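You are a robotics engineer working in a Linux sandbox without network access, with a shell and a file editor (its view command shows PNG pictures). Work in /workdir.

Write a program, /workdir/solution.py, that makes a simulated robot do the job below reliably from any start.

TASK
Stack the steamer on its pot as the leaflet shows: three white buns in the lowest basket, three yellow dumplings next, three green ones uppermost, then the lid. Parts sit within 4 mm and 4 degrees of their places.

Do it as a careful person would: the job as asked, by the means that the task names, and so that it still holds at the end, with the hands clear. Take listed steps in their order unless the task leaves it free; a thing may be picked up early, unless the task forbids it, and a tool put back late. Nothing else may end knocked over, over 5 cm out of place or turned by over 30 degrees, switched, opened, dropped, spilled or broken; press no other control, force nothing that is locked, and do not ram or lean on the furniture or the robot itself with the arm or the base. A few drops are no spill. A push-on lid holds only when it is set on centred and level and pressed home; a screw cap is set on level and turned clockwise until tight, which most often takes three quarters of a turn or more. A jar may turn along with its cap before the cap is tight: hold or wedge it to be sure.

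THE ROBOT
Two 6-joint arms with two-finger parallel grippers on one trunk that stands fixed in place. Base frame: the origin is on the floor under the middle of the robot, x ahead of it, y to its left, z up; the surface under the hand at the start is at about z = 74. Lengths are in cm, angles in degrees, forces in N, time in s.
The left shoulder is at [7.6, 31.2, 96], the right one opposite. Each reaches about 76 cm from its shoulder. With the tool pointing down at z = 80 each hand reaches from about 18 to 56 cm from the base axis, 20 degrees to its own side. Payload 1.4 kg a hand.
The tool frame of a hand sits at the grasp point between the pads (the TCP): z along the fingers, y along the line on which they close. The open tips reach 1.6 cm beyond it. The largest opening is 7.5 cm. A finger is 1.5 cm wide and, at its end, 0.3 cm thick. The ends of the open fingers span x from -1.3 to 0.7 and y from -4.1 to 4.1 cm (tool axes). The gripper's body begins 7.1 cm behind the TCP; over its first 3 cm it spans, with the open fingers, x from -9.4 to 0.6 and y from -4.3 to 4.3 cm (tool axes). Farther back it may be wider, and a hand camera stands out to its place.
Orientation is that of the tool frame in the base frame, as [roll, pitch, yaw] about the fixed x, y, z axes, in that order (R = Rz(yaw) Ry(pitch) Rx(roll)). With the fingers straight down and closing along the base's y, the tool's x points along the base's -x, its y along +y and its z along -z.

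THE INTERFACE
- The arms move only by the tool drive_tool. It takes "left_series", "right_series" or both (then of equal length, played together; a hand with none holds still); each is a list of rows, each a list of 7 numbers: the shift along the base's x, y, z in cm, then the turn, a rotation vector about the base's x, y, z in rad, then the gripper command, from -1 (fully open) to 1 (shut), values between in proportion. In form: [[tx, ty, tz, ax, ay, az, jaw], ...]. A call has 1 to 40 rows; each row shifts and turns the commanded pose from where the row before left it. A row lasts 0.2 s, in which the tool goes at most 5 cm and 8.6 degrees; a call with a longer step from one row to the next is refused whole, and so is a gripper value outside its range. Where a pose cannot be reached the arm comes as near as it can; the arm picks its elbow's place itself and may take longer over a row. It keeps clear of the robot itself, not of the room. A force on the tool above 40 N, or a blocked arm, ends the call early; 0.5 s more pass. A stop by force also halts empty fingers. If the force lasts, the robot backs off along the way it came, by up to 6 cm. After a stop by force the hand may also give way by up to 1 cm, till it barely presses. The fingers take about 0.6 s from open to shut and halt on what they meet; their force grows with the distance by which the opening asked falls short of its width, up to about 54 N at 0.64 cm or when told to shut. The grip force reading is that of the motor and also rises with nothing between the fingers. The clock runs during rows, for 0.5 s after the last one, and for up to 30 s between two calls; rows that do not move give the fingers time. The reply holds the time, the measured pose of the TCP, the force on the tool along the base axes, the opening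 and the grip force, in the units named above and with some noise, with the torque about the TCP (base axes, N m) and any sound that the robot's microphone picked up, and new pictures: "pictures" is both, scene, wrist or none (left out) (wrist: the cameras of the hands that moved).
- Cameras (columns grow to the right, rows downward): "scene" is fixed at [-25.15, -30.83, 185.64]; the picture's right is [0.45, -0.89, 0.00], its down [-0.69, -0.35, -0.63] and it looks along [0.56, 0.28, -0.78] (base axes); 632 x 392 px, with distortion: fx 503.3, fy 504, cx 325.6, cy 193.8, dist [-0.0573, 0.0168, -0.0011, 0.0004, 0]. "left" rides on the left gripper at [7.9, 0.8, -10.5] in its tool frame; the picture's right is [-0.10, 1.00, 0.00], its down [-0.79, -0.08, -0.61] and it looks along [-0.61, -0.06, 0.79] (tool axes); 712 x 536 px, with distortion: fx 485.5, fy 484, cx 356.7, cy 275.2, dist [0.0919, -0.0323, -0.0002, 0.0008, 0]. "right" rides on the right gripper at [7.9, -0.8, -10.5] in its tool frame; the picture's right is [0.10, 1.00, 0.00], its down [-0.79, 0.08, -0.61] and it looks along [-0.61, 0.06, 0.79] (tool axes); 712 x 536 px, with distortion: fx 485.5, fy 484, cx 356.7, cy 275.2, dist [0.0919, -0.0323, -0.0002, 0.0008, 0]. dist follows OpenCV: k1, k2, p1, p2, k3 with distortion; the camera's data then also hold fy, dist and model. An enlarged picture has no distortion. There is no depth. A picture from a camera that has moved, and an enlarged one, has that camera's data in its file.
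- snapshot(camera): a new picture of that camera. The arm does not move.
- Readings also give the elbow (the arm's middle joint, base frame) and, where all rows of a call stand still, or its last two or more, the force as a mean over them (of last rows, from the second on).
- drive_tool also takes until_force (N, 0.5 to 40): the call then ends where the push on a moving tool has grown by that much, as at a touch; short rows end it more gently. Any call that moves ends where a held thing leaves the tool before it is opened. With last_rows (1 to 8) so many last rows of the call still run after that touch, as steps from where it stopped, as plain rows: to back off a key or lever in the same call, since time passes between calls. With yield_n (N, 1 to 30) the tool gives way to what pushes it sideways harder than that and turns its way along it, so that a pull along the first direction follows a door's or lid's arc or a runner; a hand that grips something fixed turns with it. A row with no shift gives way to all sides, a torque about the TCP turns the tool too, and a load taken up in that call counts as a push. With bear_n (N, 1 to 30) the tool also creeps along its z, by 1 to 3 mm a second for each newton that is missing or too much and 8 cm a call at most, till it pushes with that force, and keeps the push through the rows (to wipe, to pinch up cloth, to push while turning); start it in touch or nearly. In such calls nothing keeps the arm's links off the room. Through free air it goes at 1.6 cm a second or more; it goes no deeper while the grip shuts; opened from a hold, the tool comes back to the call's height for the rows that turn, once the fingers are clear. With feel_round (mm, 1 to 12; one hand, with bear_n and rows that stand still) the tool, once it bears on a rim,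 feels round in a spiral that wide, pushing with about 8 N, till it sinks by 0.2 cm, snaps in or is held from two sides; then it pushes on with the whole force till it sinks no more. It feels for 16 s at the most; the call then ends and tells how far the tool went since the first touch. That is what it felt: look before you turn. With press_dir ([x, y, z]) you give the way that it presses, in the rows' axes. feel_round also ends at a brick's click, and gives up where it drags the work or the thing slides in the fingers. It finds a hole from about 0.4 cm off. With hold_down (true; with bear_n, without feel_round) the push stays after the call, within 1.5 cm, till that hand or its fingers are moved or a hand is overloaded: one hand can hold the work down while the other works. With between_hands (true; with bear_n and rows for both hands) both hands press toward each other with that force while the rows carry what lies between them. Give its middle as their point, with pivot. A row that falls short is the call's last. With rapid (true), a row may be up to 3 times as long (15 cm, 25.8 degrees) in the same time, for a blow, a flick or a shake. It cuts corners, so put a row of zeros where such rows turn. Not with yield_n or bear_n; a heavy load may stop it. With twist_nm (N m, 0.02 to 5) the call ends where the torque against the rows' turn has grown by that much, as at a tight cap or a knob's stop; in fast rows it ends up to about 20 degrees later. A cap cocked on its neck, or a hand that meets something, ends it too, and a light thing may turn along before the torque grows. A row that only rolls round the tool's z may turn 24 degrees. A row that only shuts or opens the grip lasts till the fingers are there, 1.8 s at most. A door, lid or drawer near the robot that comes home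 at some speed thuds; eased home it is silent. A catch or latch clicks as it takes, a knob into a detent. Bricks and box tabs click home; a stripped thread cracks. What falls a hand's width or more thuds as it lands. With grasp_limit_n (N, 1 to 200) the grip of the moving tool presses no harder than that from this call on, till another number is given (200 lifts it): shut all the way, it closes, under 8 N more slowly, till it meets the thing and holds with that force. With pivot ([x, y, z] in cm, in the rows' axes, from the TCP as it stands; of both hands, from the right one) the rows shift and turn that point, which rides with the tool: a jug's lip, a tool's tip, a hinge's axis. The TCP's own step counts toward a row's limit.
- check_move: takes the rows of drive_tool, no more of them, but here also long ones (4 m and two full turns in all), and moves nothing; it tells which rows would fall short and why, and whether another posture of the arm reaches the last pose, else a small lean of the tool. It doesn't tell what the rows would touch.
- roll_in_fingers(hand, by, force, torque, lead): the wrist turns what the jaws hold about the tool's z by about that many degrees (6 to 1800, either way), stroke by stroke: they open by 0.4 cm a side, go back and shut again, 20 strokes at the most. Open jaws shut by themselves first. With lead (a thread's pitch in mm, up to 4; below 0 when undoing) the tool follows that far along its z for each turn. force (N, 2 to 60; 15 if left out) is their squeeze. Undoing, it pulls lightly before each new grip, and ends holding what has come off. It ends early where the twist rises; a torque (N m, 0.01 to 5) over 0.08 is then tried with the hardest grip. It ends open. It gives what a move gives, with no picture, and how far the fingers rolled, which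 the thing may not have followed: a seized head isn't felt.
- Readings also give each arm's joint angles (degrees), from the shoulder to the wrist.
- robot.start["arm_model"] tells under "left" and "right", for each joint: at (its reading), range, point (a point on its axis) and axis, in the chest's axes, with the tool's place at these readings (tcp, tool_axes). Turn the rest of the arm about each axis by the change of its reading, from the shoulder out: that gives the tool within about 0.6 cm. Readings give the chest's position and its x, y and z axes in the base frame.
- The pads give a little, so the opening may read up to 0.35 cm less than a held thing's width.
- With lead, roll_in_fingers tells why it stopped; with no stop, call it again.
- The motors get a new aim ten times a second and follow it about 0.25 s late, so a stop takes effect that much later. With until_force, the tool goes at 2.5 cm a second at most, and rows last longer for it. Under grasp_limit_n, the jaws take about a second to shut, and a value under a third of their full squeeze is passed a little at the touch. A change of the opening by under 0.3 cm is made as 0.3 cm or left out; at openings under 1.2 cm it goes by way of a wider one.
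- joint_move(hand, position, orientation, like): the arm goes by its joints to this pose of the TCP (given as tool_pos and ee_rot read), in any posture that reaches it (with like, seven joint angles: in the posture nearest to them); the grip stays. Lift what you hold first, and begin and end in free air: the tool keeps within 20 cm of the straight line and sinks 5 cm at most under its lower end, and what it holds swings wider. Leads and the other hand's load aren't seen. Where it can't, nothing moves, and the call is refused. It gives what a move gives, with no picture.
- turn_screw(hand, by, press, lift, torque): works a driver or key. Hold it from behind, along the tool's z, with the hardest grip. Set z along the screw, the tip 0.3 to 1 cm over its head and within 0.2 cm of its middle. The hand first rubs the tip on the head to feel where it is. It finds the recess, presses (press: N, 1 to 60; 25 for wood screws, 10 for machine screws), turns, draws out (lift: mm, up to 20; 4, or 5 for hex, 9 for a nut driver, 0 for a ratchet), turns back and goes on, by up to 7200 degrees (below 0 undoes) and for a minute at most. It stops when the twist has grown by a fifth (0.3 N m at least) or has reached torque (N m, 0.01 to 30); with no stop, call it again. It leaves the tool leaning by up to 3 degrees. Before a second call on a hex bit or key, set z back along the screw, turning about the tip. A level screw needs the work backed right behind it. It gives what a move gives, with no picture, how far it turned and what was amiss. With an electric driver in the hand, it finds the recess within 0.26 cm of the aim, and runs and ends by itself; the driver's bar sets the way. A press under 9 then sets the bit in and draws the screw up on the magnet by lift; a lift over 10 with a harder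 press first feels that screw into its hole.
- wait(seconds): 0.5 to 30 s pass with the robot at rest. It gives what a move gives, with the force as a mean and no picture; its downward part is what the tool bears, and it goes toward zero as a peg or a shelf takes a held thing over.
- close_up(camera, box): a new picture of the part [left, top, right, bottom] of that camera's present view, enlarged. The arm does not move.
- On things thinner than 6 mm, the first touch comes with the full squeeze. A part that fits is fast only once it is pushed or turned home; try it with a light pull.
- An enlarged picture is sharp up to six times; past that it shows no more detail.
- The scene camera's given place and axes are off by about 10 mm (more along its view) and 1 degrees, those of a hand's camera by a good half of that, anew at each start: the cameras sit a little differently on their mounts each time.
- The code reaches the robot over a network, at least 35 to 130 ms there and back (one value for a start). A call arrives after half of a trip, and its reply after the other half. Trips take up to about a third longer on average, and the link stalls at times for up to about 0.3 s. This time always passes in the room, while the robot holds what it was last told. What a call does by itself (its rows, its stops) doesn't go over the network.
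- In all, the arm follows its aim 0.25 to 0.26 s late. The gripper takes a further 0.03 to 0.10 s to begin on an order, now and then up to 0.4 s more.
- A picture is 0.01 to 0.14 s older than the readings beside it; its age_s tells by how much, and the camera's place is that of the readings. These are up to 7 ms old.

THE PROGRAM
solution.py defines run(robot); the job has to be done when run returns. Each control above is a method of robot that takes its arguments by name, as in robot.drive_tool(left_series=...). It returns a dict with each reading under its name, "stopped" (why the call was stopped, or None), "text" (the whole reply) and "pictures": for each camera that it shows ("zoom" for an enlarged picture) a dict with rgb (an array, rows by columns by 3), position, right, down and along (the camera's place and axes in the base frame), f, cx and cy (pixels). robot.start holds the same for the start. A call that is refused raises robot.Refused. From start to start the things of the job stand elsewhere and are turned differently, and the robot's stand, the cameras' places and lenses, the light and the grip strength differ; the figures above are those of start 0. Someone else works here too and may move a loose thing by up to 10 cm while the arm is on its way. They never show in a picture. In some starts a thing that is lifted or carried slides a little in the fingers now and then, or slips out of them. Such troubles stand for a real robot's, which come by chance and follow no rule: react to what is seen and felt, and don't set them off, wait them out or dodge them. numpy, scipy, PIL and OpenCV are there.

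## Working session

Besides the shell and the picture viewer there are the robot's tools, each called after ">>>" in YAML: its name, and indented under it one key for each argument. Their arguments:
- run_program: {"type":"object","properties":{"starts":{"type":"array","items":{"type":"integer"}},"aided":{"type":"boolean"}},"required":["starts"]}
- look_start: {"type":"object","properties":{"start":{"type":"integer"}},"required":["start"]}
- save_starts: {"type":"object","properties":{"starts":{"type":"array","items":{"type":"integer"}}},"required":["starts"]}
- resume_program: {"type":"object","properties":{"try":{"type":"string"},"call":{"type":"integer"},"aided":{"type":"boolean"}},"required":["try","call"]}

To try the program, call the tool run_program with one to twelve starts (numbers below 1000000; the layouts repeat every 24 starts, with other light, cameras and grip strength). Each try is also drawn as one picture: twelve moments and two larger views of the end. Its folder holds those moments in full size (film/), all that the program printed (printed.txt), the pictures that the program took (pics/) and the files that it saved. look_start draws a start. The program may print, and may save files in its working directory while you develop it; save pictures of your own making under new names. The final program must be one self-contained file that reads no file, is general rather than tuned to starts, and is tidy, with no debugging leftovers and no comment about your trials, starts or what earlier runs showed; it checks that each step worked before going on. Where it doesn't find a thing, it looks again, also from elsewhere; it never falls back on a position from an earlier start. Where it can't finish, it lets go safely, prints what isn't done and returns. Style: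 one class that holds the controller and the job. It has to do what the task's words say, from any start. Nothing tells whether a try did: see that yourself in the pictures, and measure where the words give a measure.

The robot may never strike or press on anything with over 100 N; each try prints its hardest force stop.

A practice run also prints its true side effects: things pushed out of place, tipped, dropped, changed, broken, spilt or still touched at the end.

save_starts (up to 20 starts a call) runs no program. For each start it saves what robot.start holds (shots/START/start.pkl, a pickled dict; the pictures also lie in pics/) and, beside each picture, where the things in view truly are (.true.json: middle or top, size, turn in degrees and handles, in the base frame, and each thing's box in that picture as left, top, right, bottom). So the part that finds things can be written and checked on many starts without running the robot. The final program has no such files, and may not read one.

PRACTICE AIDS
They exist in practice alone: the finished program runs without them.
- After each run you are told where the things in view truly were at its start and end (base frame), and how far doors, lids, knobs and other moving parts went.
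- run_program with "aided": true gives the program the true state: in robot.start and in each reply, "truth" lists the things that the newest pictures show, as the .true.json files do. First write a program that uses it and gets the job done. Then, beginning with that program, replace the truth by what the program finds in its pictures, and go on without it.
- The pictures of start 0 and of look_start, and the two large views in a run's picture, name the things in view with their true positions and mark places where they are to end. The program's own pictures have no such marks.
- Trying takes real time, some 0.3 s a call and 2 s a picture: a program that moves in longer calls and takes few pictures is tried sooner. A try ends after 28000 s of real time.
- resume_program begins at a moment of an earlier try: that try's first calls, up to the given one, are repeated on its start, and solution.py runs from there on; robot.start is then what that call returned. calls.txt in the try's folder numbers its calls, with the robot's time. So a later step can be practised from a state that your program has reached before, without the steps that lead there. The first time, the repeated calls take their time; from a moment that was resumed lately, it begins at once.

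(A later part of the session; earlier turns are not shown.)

View /workdir/dev/m0.png

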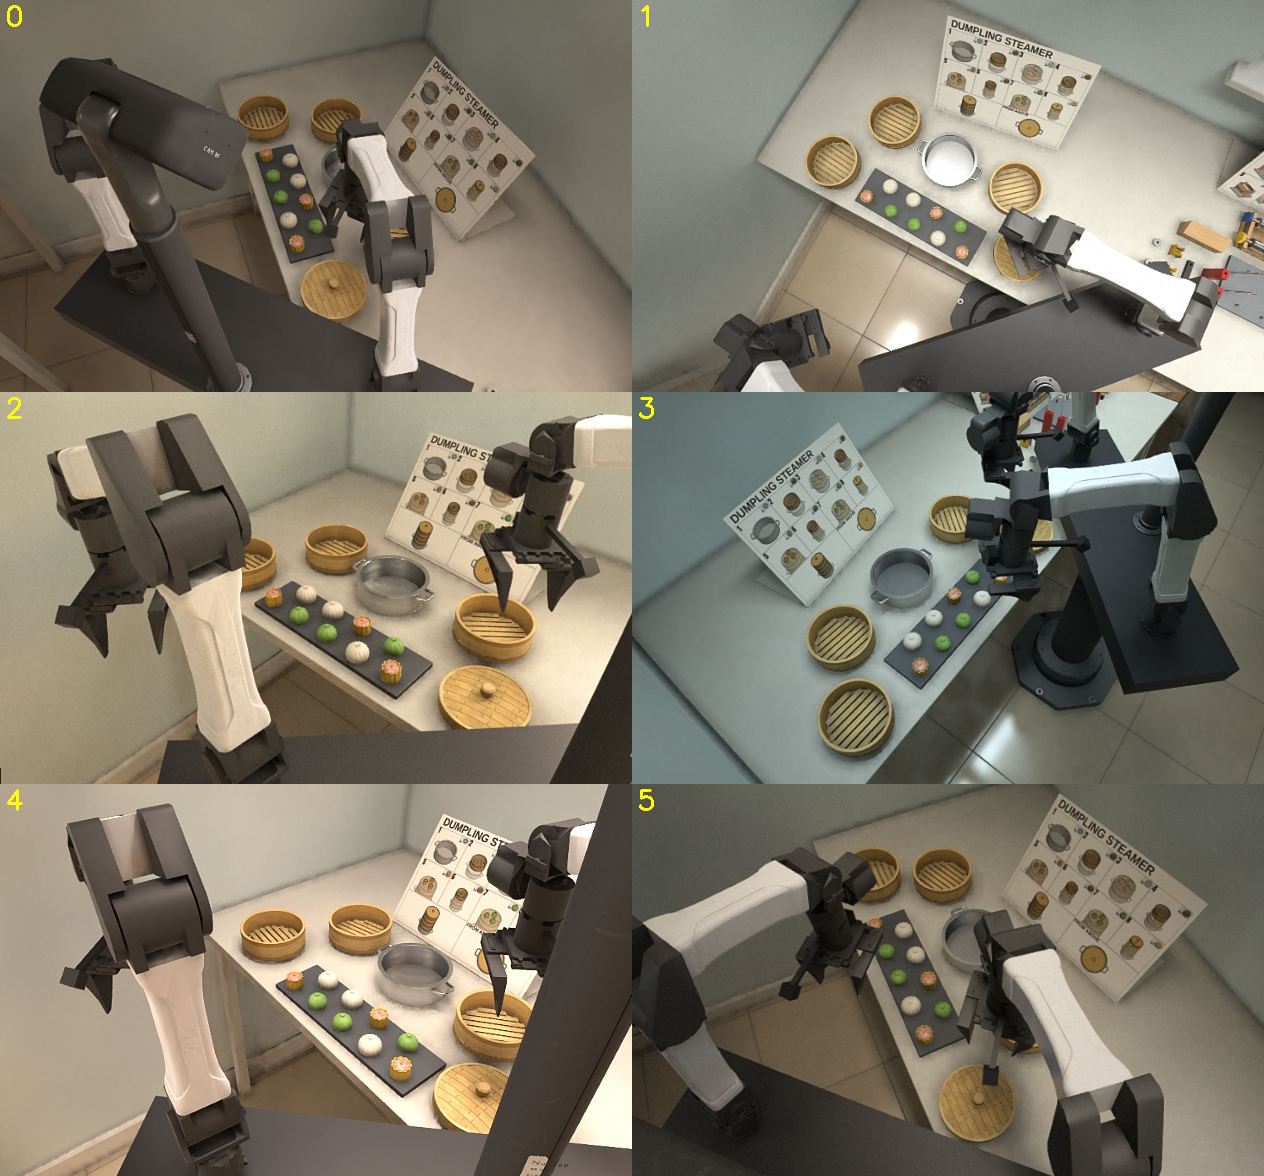

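View /workdir/dev/m1.png

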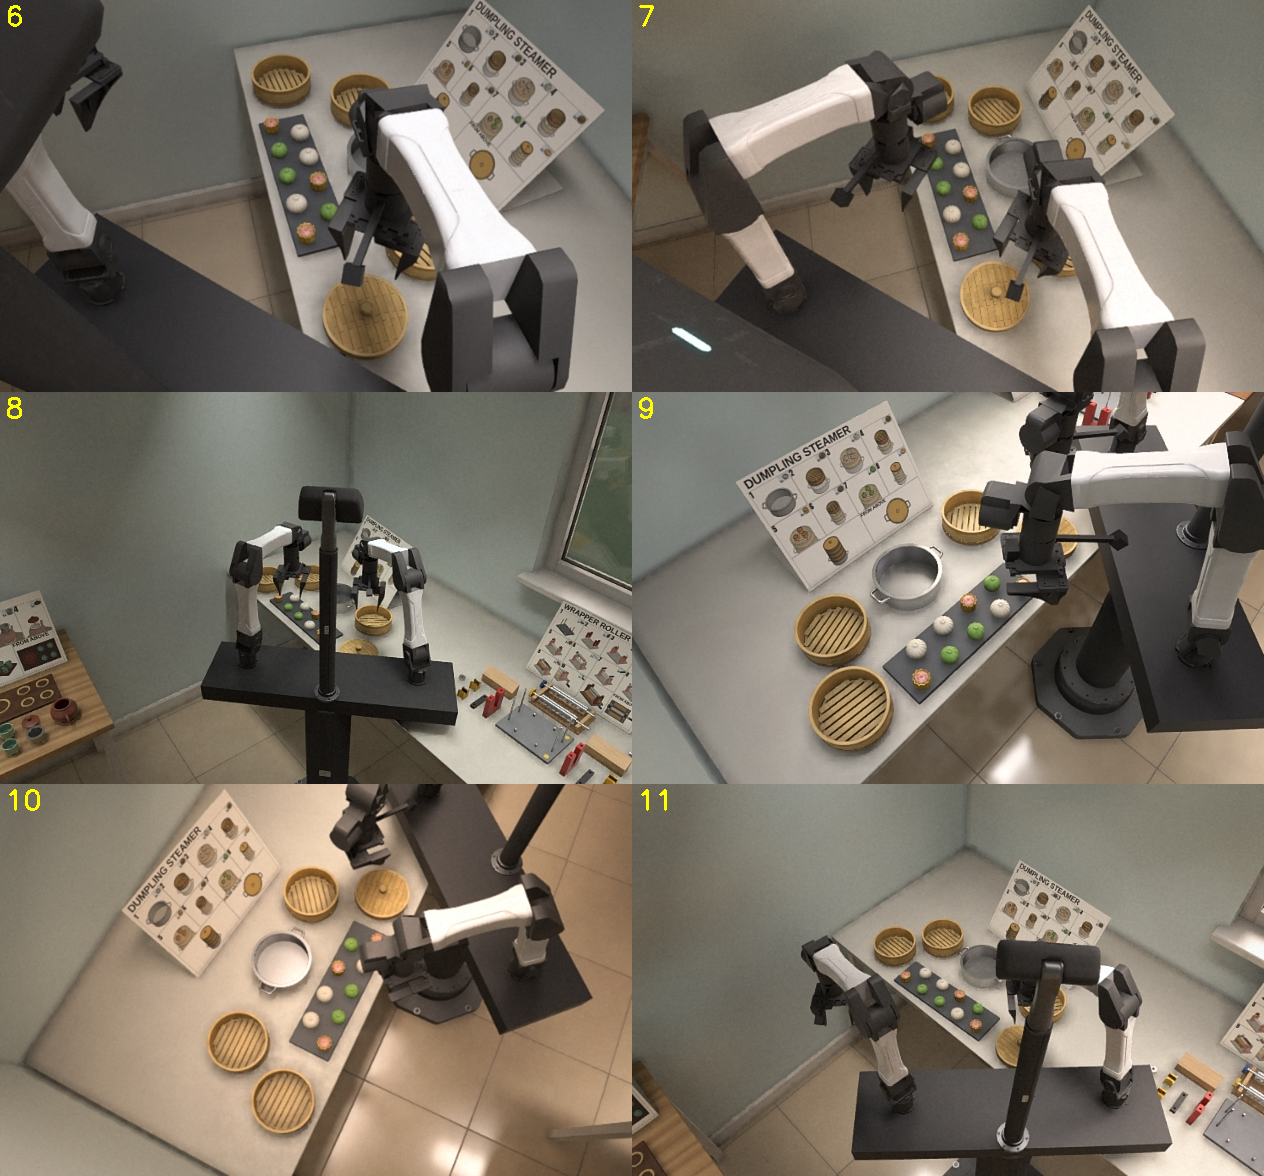

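View /workdir/dev/m2.png

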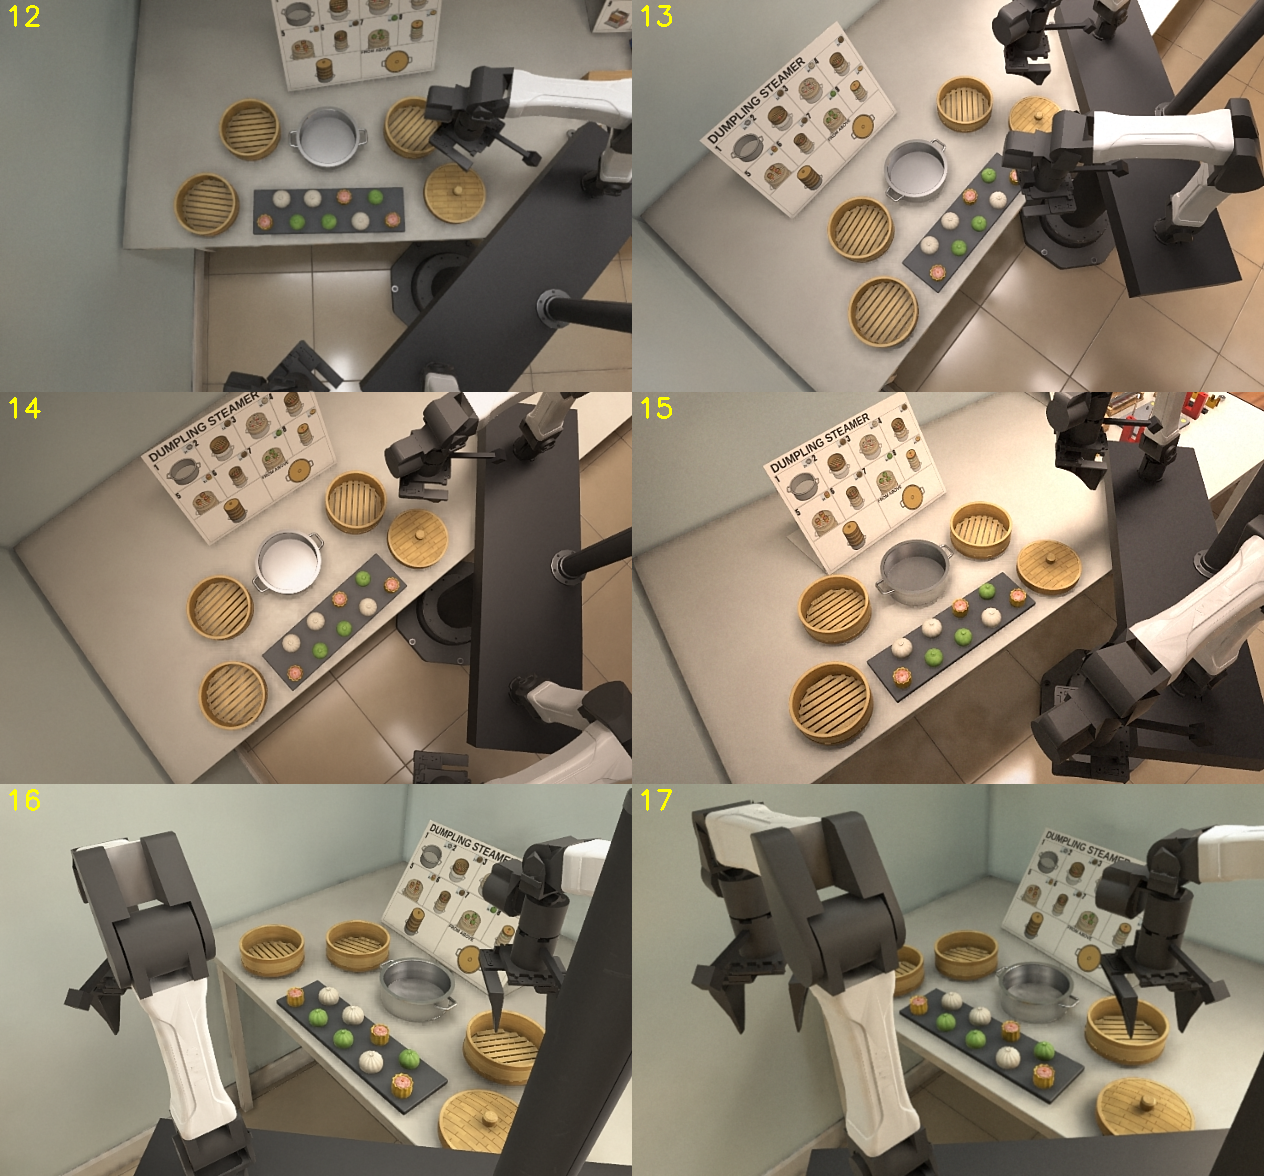

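View /workdir/dev/m3.png

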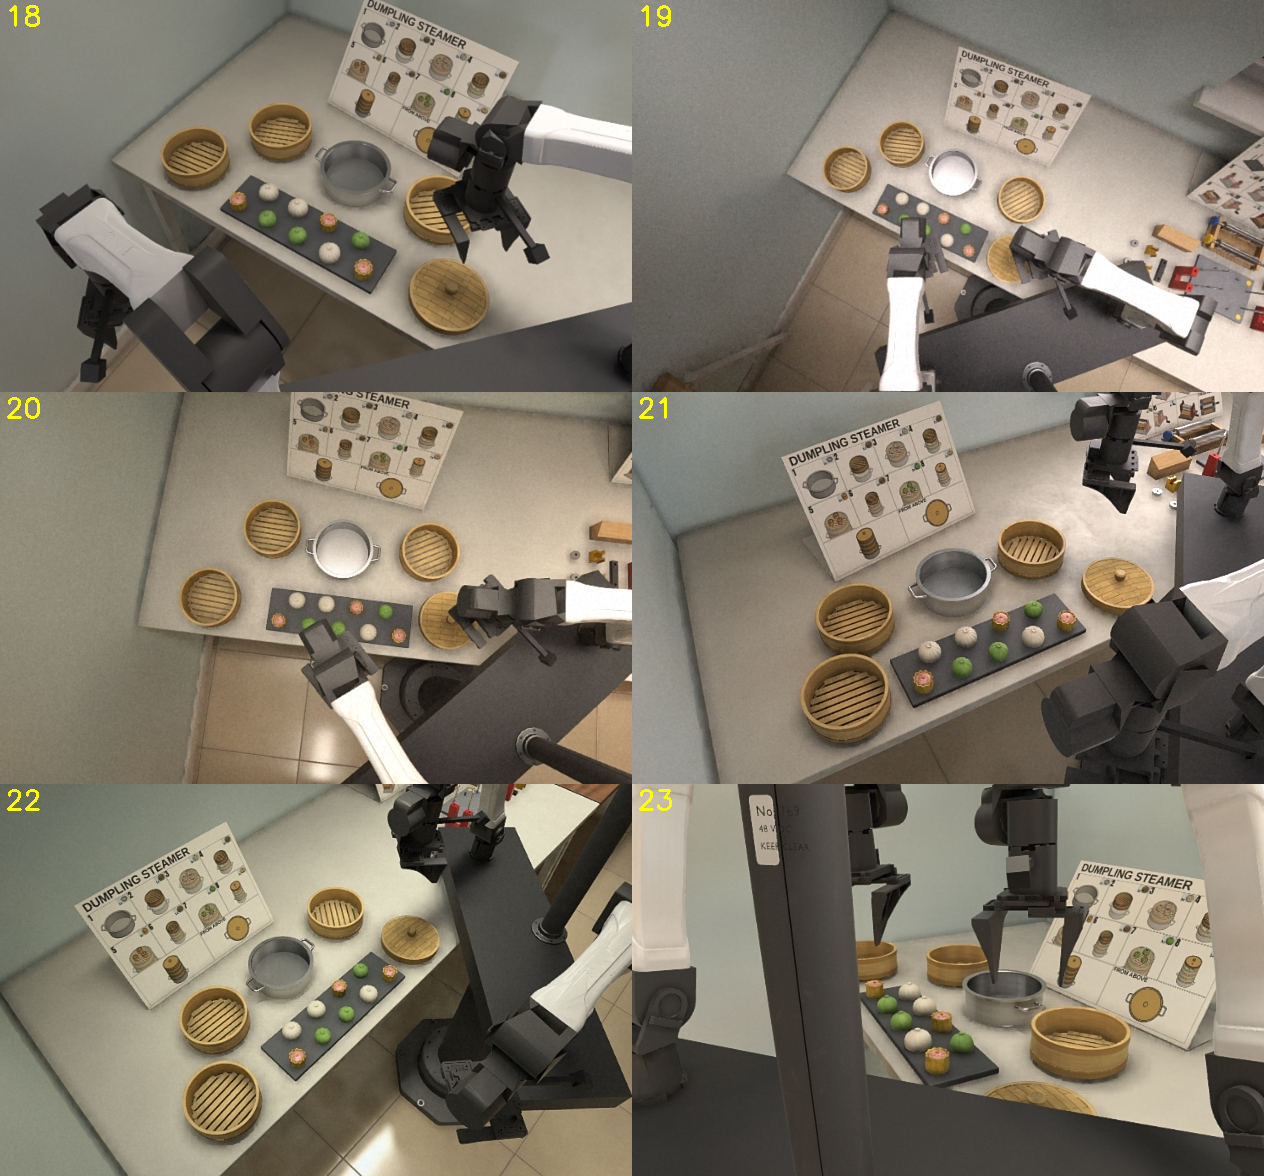

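```bash
cd /workdir; cat > solution.py <<'E'
import numpy as np
def run(robot):
    r=robot.close_up(camera='scene',box=[100,0,310,200])
    print(r['text'], {k:v for k,v in r['pictures']['zoom'].items() if k!='rgb'}, r['pictures']['zoom']['rgb'].shape)
    for box in ([120,50,220,130],[180,20,280,100],[140,110,240,190],[210,70,310,150],[230,140,330,230],[150,190,270,370],[240,160,400,320]):
        r=robot.close_up(camera='scene',box=box)
        print(r['pictures']['zoom']['rgb'].shape, r['clock'] if 'clock' in r else None)
    print([a for a in dir(robot) if not a.startswith('_')])
    for t in robot.start['truth']: print(t)
E
```

```text
(no output)
```

>>> run_program:
  starts: [9]
  aided: true

```text
start 9: the program ran to its end; ended at 1 s after 8 calls; force stops 0; side effects: none; picture: runs/003_start9/film.png
truly, at the start (base frame, cm): steamer pot middle [63.3, 3.9, 77.0], turned -135.0 degrees; steamer basket middle [73.0, 36.3, 76.9], turned -139.0 degrees; pork bun middle [60.7, 22.9, 76.9], turned -96.0 degrees; pork bun middle [41.7, 13.0, 76.9], turned 104.0 degrees; pork bun middle [54.8, 17.2, 76.9], turned -16.0 degrees; steamer basket middle [79.4, 18.2, 76.9], turned -115.0 degrees; shumai dumpling middle [35.8, 7.3, 76.8], turned -176.0 degrees; shumai dumpling middle [59.3, 30.2, 76.8], turned -136.0 degrees; shumai dumpling middle [49.0, 11.5, 76.8], turned 64.0 degrees; steamer basket middle [47.3, -15.7, 76.9], turned -97.0 degrees; cabbage dumpling middle [53.4, 24.5, 76.8], turned -56.0 degrees; cabbage dumpling middle [43.1, 5.7, 76.8], turned 144.0 degrees; cabbage dumpling middle [47.5, 18.8, 76.8], turned 24.0 degrees; steamer lid middle [27.7, -9.3, 76.9], turned -133.0 degrees; dumpling board middle [49.7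, 16.5, 74.6], turned -136.0 degrees
truly, at the end (base frame, cm): steamer pot middle [63.3, 3.9, 77.0], turned -135.0 degrees; steamer basket middle [73.0, 36.3, 76.9], turned -139.0 degrees; pork bun middle [60.7, 22.9, 76.9], turned -96.0 degrees; pork bun middle [41.7, 13.0, 76.9], turned 104.0 degrees; pork bun middle [54.8, 17.2, 76.9], turned -16.0 degrees; steamer basket middle [79.4, 18.2, 76.9], turned -115.0 degrees; shumai dumpling middle [35.8, 7.3, 76.8], turned -176.0 degrees; shumai dumpling middle [59.3, 30.2, 76.8], turned -136.0 degrees; shumai dumpling middle [49.0, 11.5, 76.8], turned 64.0 degrees; steamer basket middle [47.3, -15.7, 76.9], turned -97.0 degrees; cabbage dumpling middle [53.4, 24.5, 76.8], turned -56.0 degrees; cabbage dumpling middle [43.1, 5.7, 76.8], turned 144.0 degrees; cabbage dumpling middle [47.5, 18.8, 76.8], turned 24.0 degrees; steamer lid middle [27.7, -9.3, 76.9], turned -133.0 degrees; dumpling board middle [49.7, 16.5, 74.6], turned -136.0 degrees
1.90 times; it has an f, cx and cy of its own {'position': array([ 51.84,  68.25, 163.96]), 'right': array([-1.   ,  0.001,  0.   ]), 'down': array([ 0.0009,  0.8145, -0.5801]), 'along': array([-6.000e-04, -5.801e-01, -8.145e-01]), 'f': 824.6, 'cx': 550.9, 'cy': 377.1, 'age_s': 0.117} (389, 632, 3)
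(389, 632, 3) None
(389, 632, 3) None
(389, 632, 3) None
(389, 632, 3) None
(389, 632, 3) None
(389, 632, 3) None
(389, 632, 3) None
['Refused', 'start']
{'name': 'steamer pot', 'centre': [63.3, 3.9, 77.0], 'size': [21.3, 16.6, 6.0], 'yaw': -135.0, 'tilt': 0, 'foot_top_z': [74.0, 80.0]}
{'name': 'steamer basket', 'centre': [73.0, 36.3, 76.9], 'size': [15.8, 15.8, 5.8], 'yaw': -139.0, 'tilt': 0, 'foot_top_z': [74.0, 79.8]}
{'name': 'pork bun', 'centre': [60.7, 22.9, 76.9], 'size': [4.6, 4.6, 3.4], 'yaw': -96.0, 'tilt': 0, 'foot_top_z': [75.2, 78.6]}
{'name': 'pork bun', 'centre': [41.7, 13.0, 76.9], 'size': [4.6, 4.6, 3.4], 'yaw': 104.0, 'tilt': 0, 'foot_top_z': [75.2, 78.6]}
{'name': 'pork bun', 'centre': [54.8, 17.2, 76.9], 'size': [4.6, 4.6, 3.4], 'yaw': -16.0, 'tilt': 0, 'foot_top_z': [75.2, 78.6]}
{'name': 'steamer basket', 'centre': [79.4, 18.2, 76.9], 'size': [15.8, 15.8, 5.8], 'yaw': -115.0, 'tilt': 0, 'foot_top_z': [74.0, 79.8]}
{'name': 'shumai dumpling', 'centre': [35.8, 7.3, 76.8], 'size': [3.7, 3.6, 3.2], 'yaw': -176.0, 'tilt': 0, 'foot_top_z': [75.2, 78.4]}
{'name': 'shumai dumpling', 'centre': [59.3, 30.2, 76.8], 'size': [3.7, 3.6, 3.2], 'yaw': -136.0, 'tilt': 0, 'foot_top_z': [75.2, 78.4]}
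{'name': 'shumai dumpling', 'centre': [49.0, 11.5, 76.8], 'size': [3.7, 3.6, 3.2], 'yaw': 64.0, 'tilt': 0, 'foot_top_z': [75.2, 78.4]}
{'name': 'steamer basket', 'centre': [47.3, -15.7, 76.9], 'size': [15.8, 15.8, 5.8], 'yaw': -97.0, 'tilt': 0, 'foot_top_z': [74.0, 79.8]}
{'name': 'cabbage dumpling', 'centre': [53.4, 24.5, 76.8], 'size': [4.0, 4.0, 3.2], 'yaw': -56.0, 'tilt': 0, 'foot_top_z': [75.2, 78.4]}
{'name': 'cabbage dumpling', 'centre': [43.1, 5.7, 76.8], 'size': [4.0, 4.0, 3.2], 'yaw': 144.0, 'tilt': 0, 'foot_top_z': [75.2, 78.4]}
{'name': 'cabbage dumpling', 'centre': [47.5, 18.8, 76.8], 'size': [4.0, 4.0, 3.2], 'yaw': 24.0, 'tilt': 0, 'foot_top_z': [75.2, 78.4]}
{'name': 'steamer lid', 'centre': [27.7, -9.3, 76.9], 'size': [15.8, 15.8, 5.9], 'yaw': -133.0, 'tilt': 0, 'foot_top_z': [74.0, 79.9]}
{'name': 'dumpling board', 'centre': [49.7, 16.5, 74.6], 'size': [40.0, 12.0, 1.2], 'yaw': -136.0, 'tilt': 0, 'foot_top_z': [74.0, 75.2]}
```

```bash
cd /workdir; ls -R runs/003_start9; cat runs/003_start9/calls.txt; cat > dev/tile.py <<'E'
import sys, cv2, numpy as np
def tile(ims, cols, scale=1.0):
    ims=[cv2.resize(i,None,fx=scale,fy=scale,interpolation=cv2.INTER_AREA) if scale!=1 else i for i in ims]
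    H=max(i.shape[0] for i in ims);W=max(i.shape[1] for i in ims)
    ims=[cv2.copyMakeBorder(i,0,H-i.shape[0],0,W-i.shape[1],0) for i in ims]
    while len(ims)%cols: ims.append(ims[0]*0)
    return np.vstack([np.hstack(ims[k:k+cols]) for k in range(0,len(ims),cols)])
if __name__=='__main__':
    out=sys.argv[1]; cols=int(sys.argv[2]); sc=float(sys.argv[3])
    ims=[]
    for f in sys.argv[4:]:
        i=cv2.imread(f); cv2.putText(i,f.split('/')[-1][:-4],(5,22),0,0.7,(0,255,255),2); ims.append(i)
    cv2.imwrite(out,tile(ims,cols,sc))
E
python3 dev/tile.py dev/t.png 2 1 runs/003_start9/pics/*zoom*.png
```

```text
runs/003_start9:
calls.txt
film
film.png
pics
printed.txt
solution.py

runs/003_start9/film:
00_0s.png
01_0s.png
02_0s.png
03_0s.png
04_0s.png
05_0s.png
06_1s.png
07_1s.png
08_1s.png
09_1s.png
10_1s.png
11_1s.png

runs/003_start9/pics:
000_left.json
000_left.png
000_right.json
000_right.png
000_scene.json
000_scene.png
001_zoom.json
001_zoom.png
002_zoom.json
002_zoom.png
003_zoom.json
003_zoom.png
004_zoom.json
004_zoom.png
005_zoom.json
005_zoom.png
006_zoom.json
006_zoom.png
007_zoom.json
007_zoom.png
008_zoom.json
008_zoom.png
1 0.1 s close_up
2 0.2 s close_up
3 0.3 s close_up
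4 0.4 s close_up
5 0.5 s close_up
6 0.6 s close_up
7 0.7 s close_up
8 0.8 s close_up
```

View /workdir/dev/t.png

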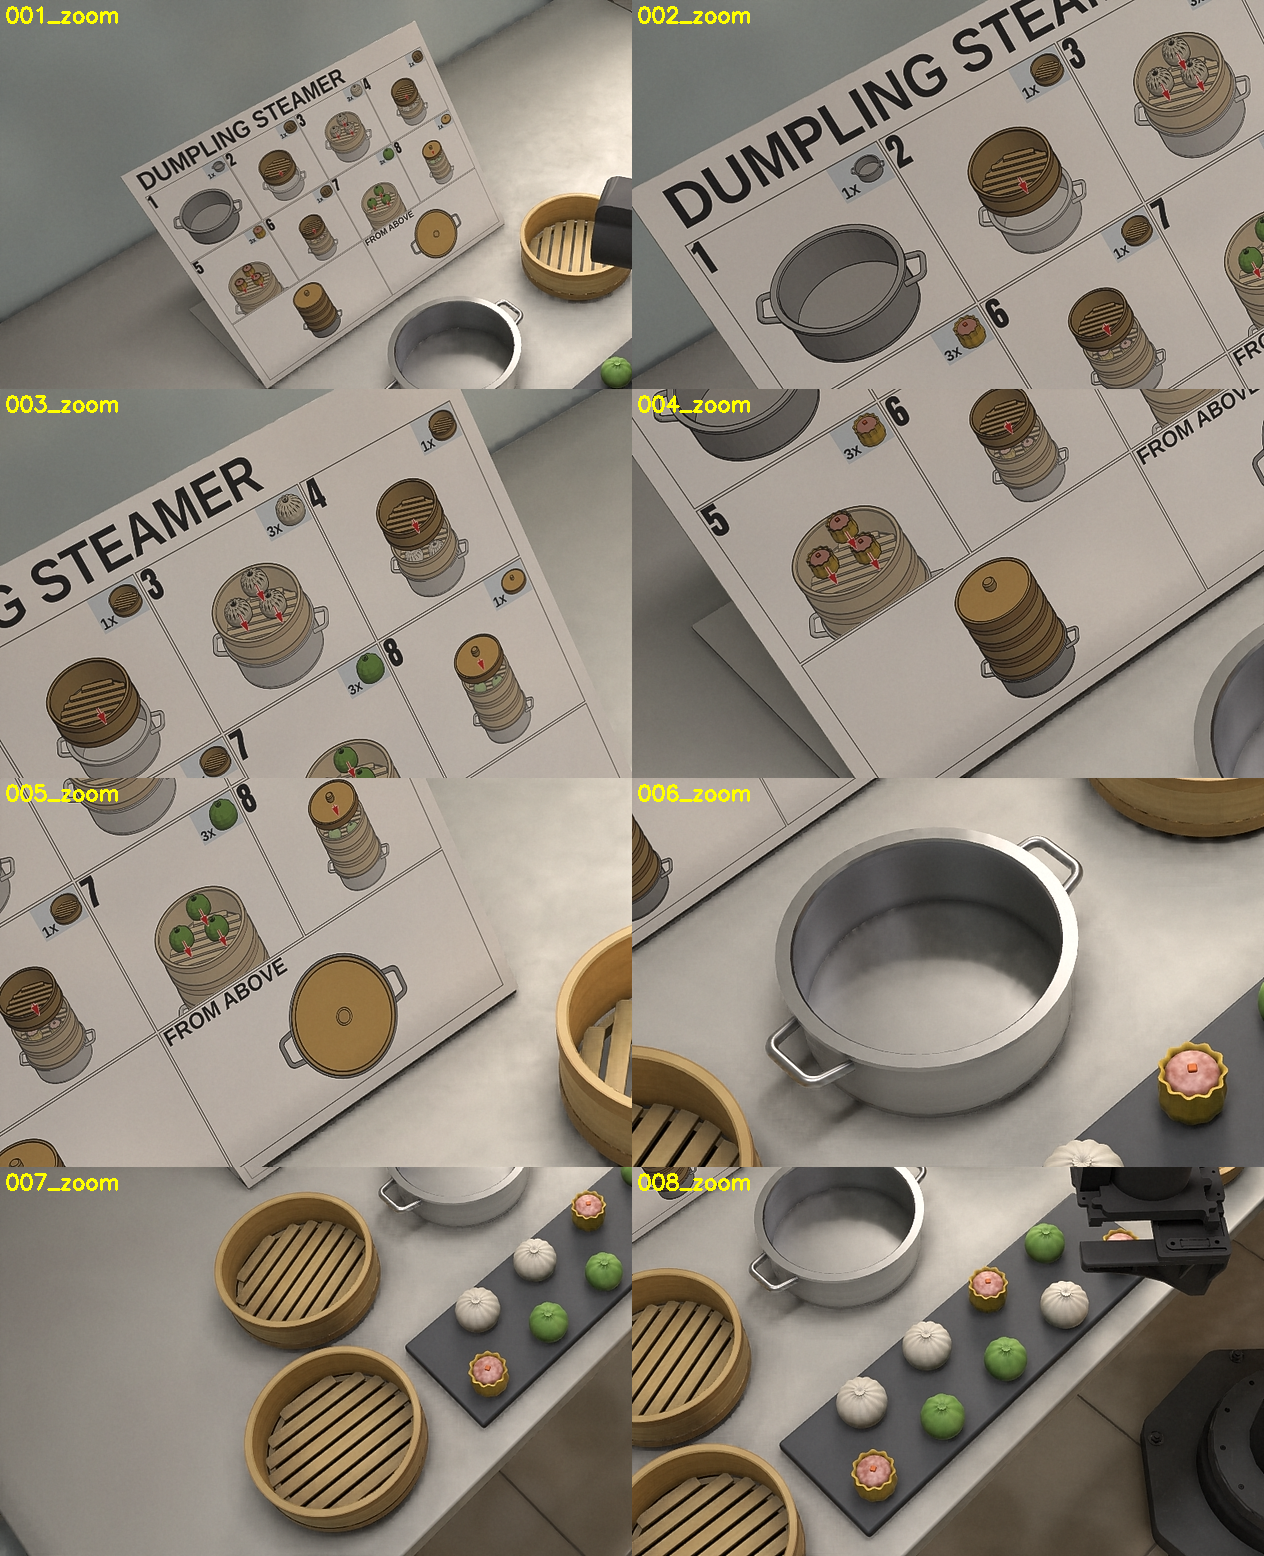

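View /workdir/runs/003_start9/film.png

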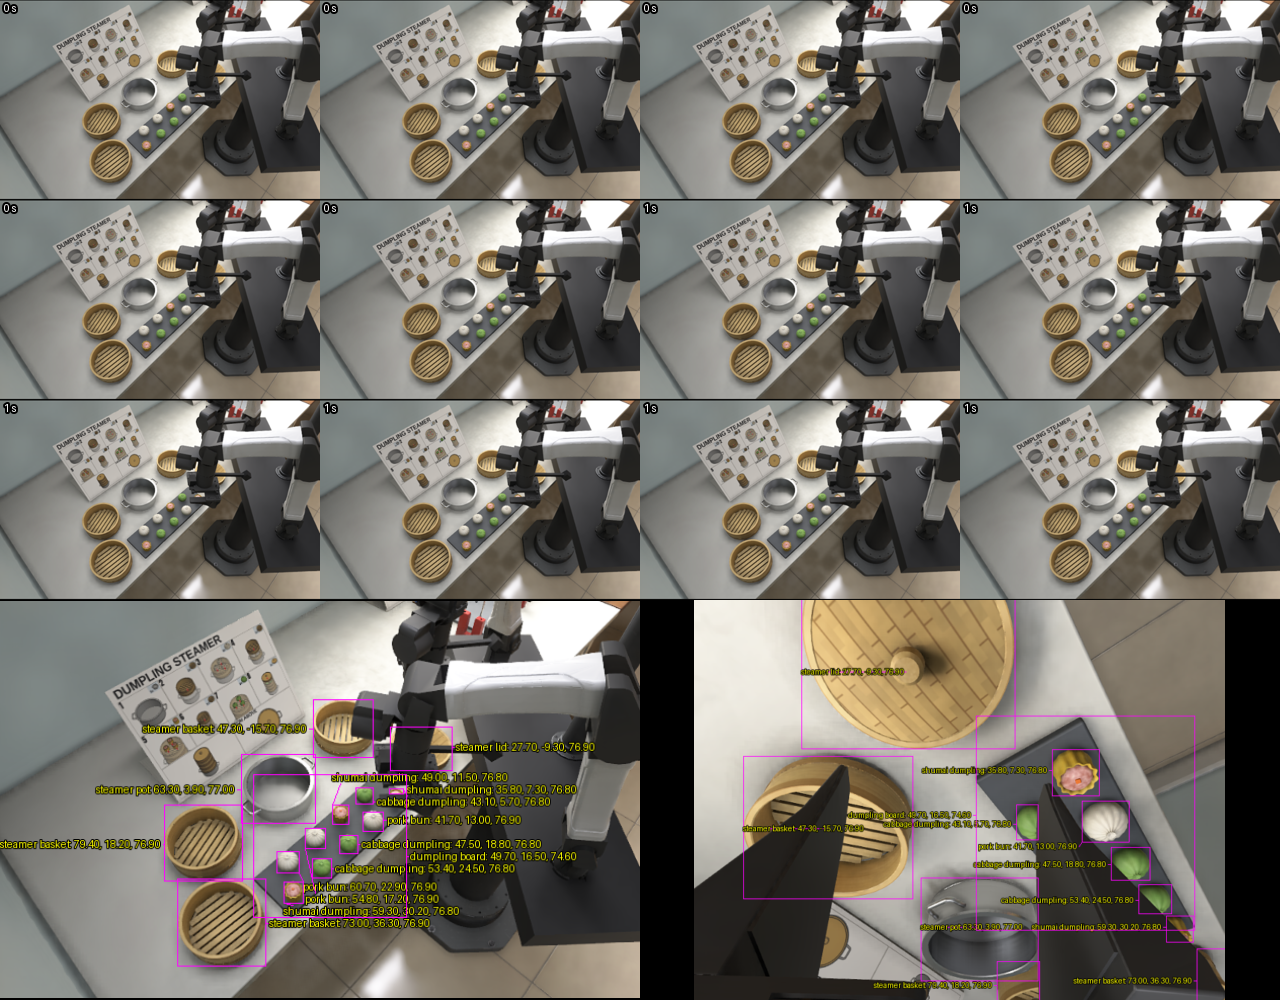

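```bash
cd /workdir; cat > dev/common.py <<'E'
import pickle, json, numpy as np, cv2
from scipy.spatial.transform import Rotation as Rot
from scipy.optimize import least_squares
np.set_printoptions(precision=2,suppress=True,linewidth=170)
def load(s): return pickle.load(open(f'/workdir/shots/{s}/start.pkl','rb'))
def truth(s,c): return json.load(open(f'/workdir/shots/{s}/pics/000_{c}.true.json'))['things']
def rv(v): return Rot.from_rotvec(v).as_matrix()
def camT(p):
    R=np.array([p['right'],p['down'],p['along']],float).T
    U,_,V=np.linalg.svd(R); T=np.eye(4); T[:3,:3]=U@V; T[:3,3]=p['position']; return T
def proj(p,T,X):
    Y=(np.atleast_2d(X)-T[:3,3])@T[:3,:3]
    x=Y[:,0]/Y[:,2]; y=Y[:,1]/Y[:,2]
    if 'dist' in p:
        k1,k2,p1,p2,k3=p['dist']; r=np.minimum(x*x+y*y,1.5); g=1+k1*r+k2*r*r
        x,y=x*g+2*p1*x*y+p2*(r+2*x*x), y*g+p1*(r+2*y*y)+2*p2*x*y
    return np.c_[p['f']*x+p['cx'],p.get('fy',p['f'])*y+p['cy']]
E
cat > dev/e1.py <<'E'
from common import *
for s in range(24):
    d=load(s)
    for c in ['left','right']:
        p=d['pictures'][c]; T=camT(p)
        Tt=np.eye(4); Tt[:3,:3]=Rot.from_euler('xyz',d[c+'_ee_rot'],degrees=True).as_matrix(); Tt[:3,3]=d[c+'_tool_pos']
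        M=np.linalg.inv(Tt)@T
        X=[];U=[]
        for t in truth(s,c):
            b=t['box']
            if 'steamer' in t['name'] or 'board' in t['name']: continue
            if b[0]>1 and b[1]>1 and b[2]<710 and b[3]<534:
                X.append(t['centre']);U.append([(b[0]+b[2])/2,(b[1]+b[3])/2])
        e=np.median(np.array(U)-proj(p,T,np.array(X)),0) if X else None
        print(s,c,M[:3,3],M[:3,2],M[:3,0],p['f'],p['cx'],p['cy'],p['dist'][:2],len(X),e)
d=load(0)
for h in ['left','right']:
    m=d['arm_model'][h]; P=np.array(m['point']);A=np.array(m['axis']);at=np.radians(m['at'])
    # bring to zero
    T=np.eye(4)
    for i in range(7):
        if i==2: continue
        print(i, T[:3,:3]@P[i]+T[:3,3], T[:3,:3]@A[i])
        a=-at[i]+(np.pi/2 if i==5 else 0)
        R=rv(A[i]/np.linalg.norm(A[i])*a);S=np.eye(4);S[:3,:3]=R;S[:3,3]=P[i]-R@P[i];T=T@S
    print('tcp',T[:3,:3]@m['tcp']+T[:3,3],(T[:3,:3]@np.array(m['tool_axes']).T).T)
E
cd dev; python3 e1.py; cd ..; python3 dev/tile.py dev/t.png 3 0.62 shots/{1,3,5,7,9,10}/pics/000_right.png shots/{3,5,7,9,10,13}/pics/000_left.png
```

```text
Traceback (most recent call last):
  File "/workdir/dev/e1.py", line 10, in <module>
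    b=t['box']
      ~^^^^^^^
KeyError: 'box'
```

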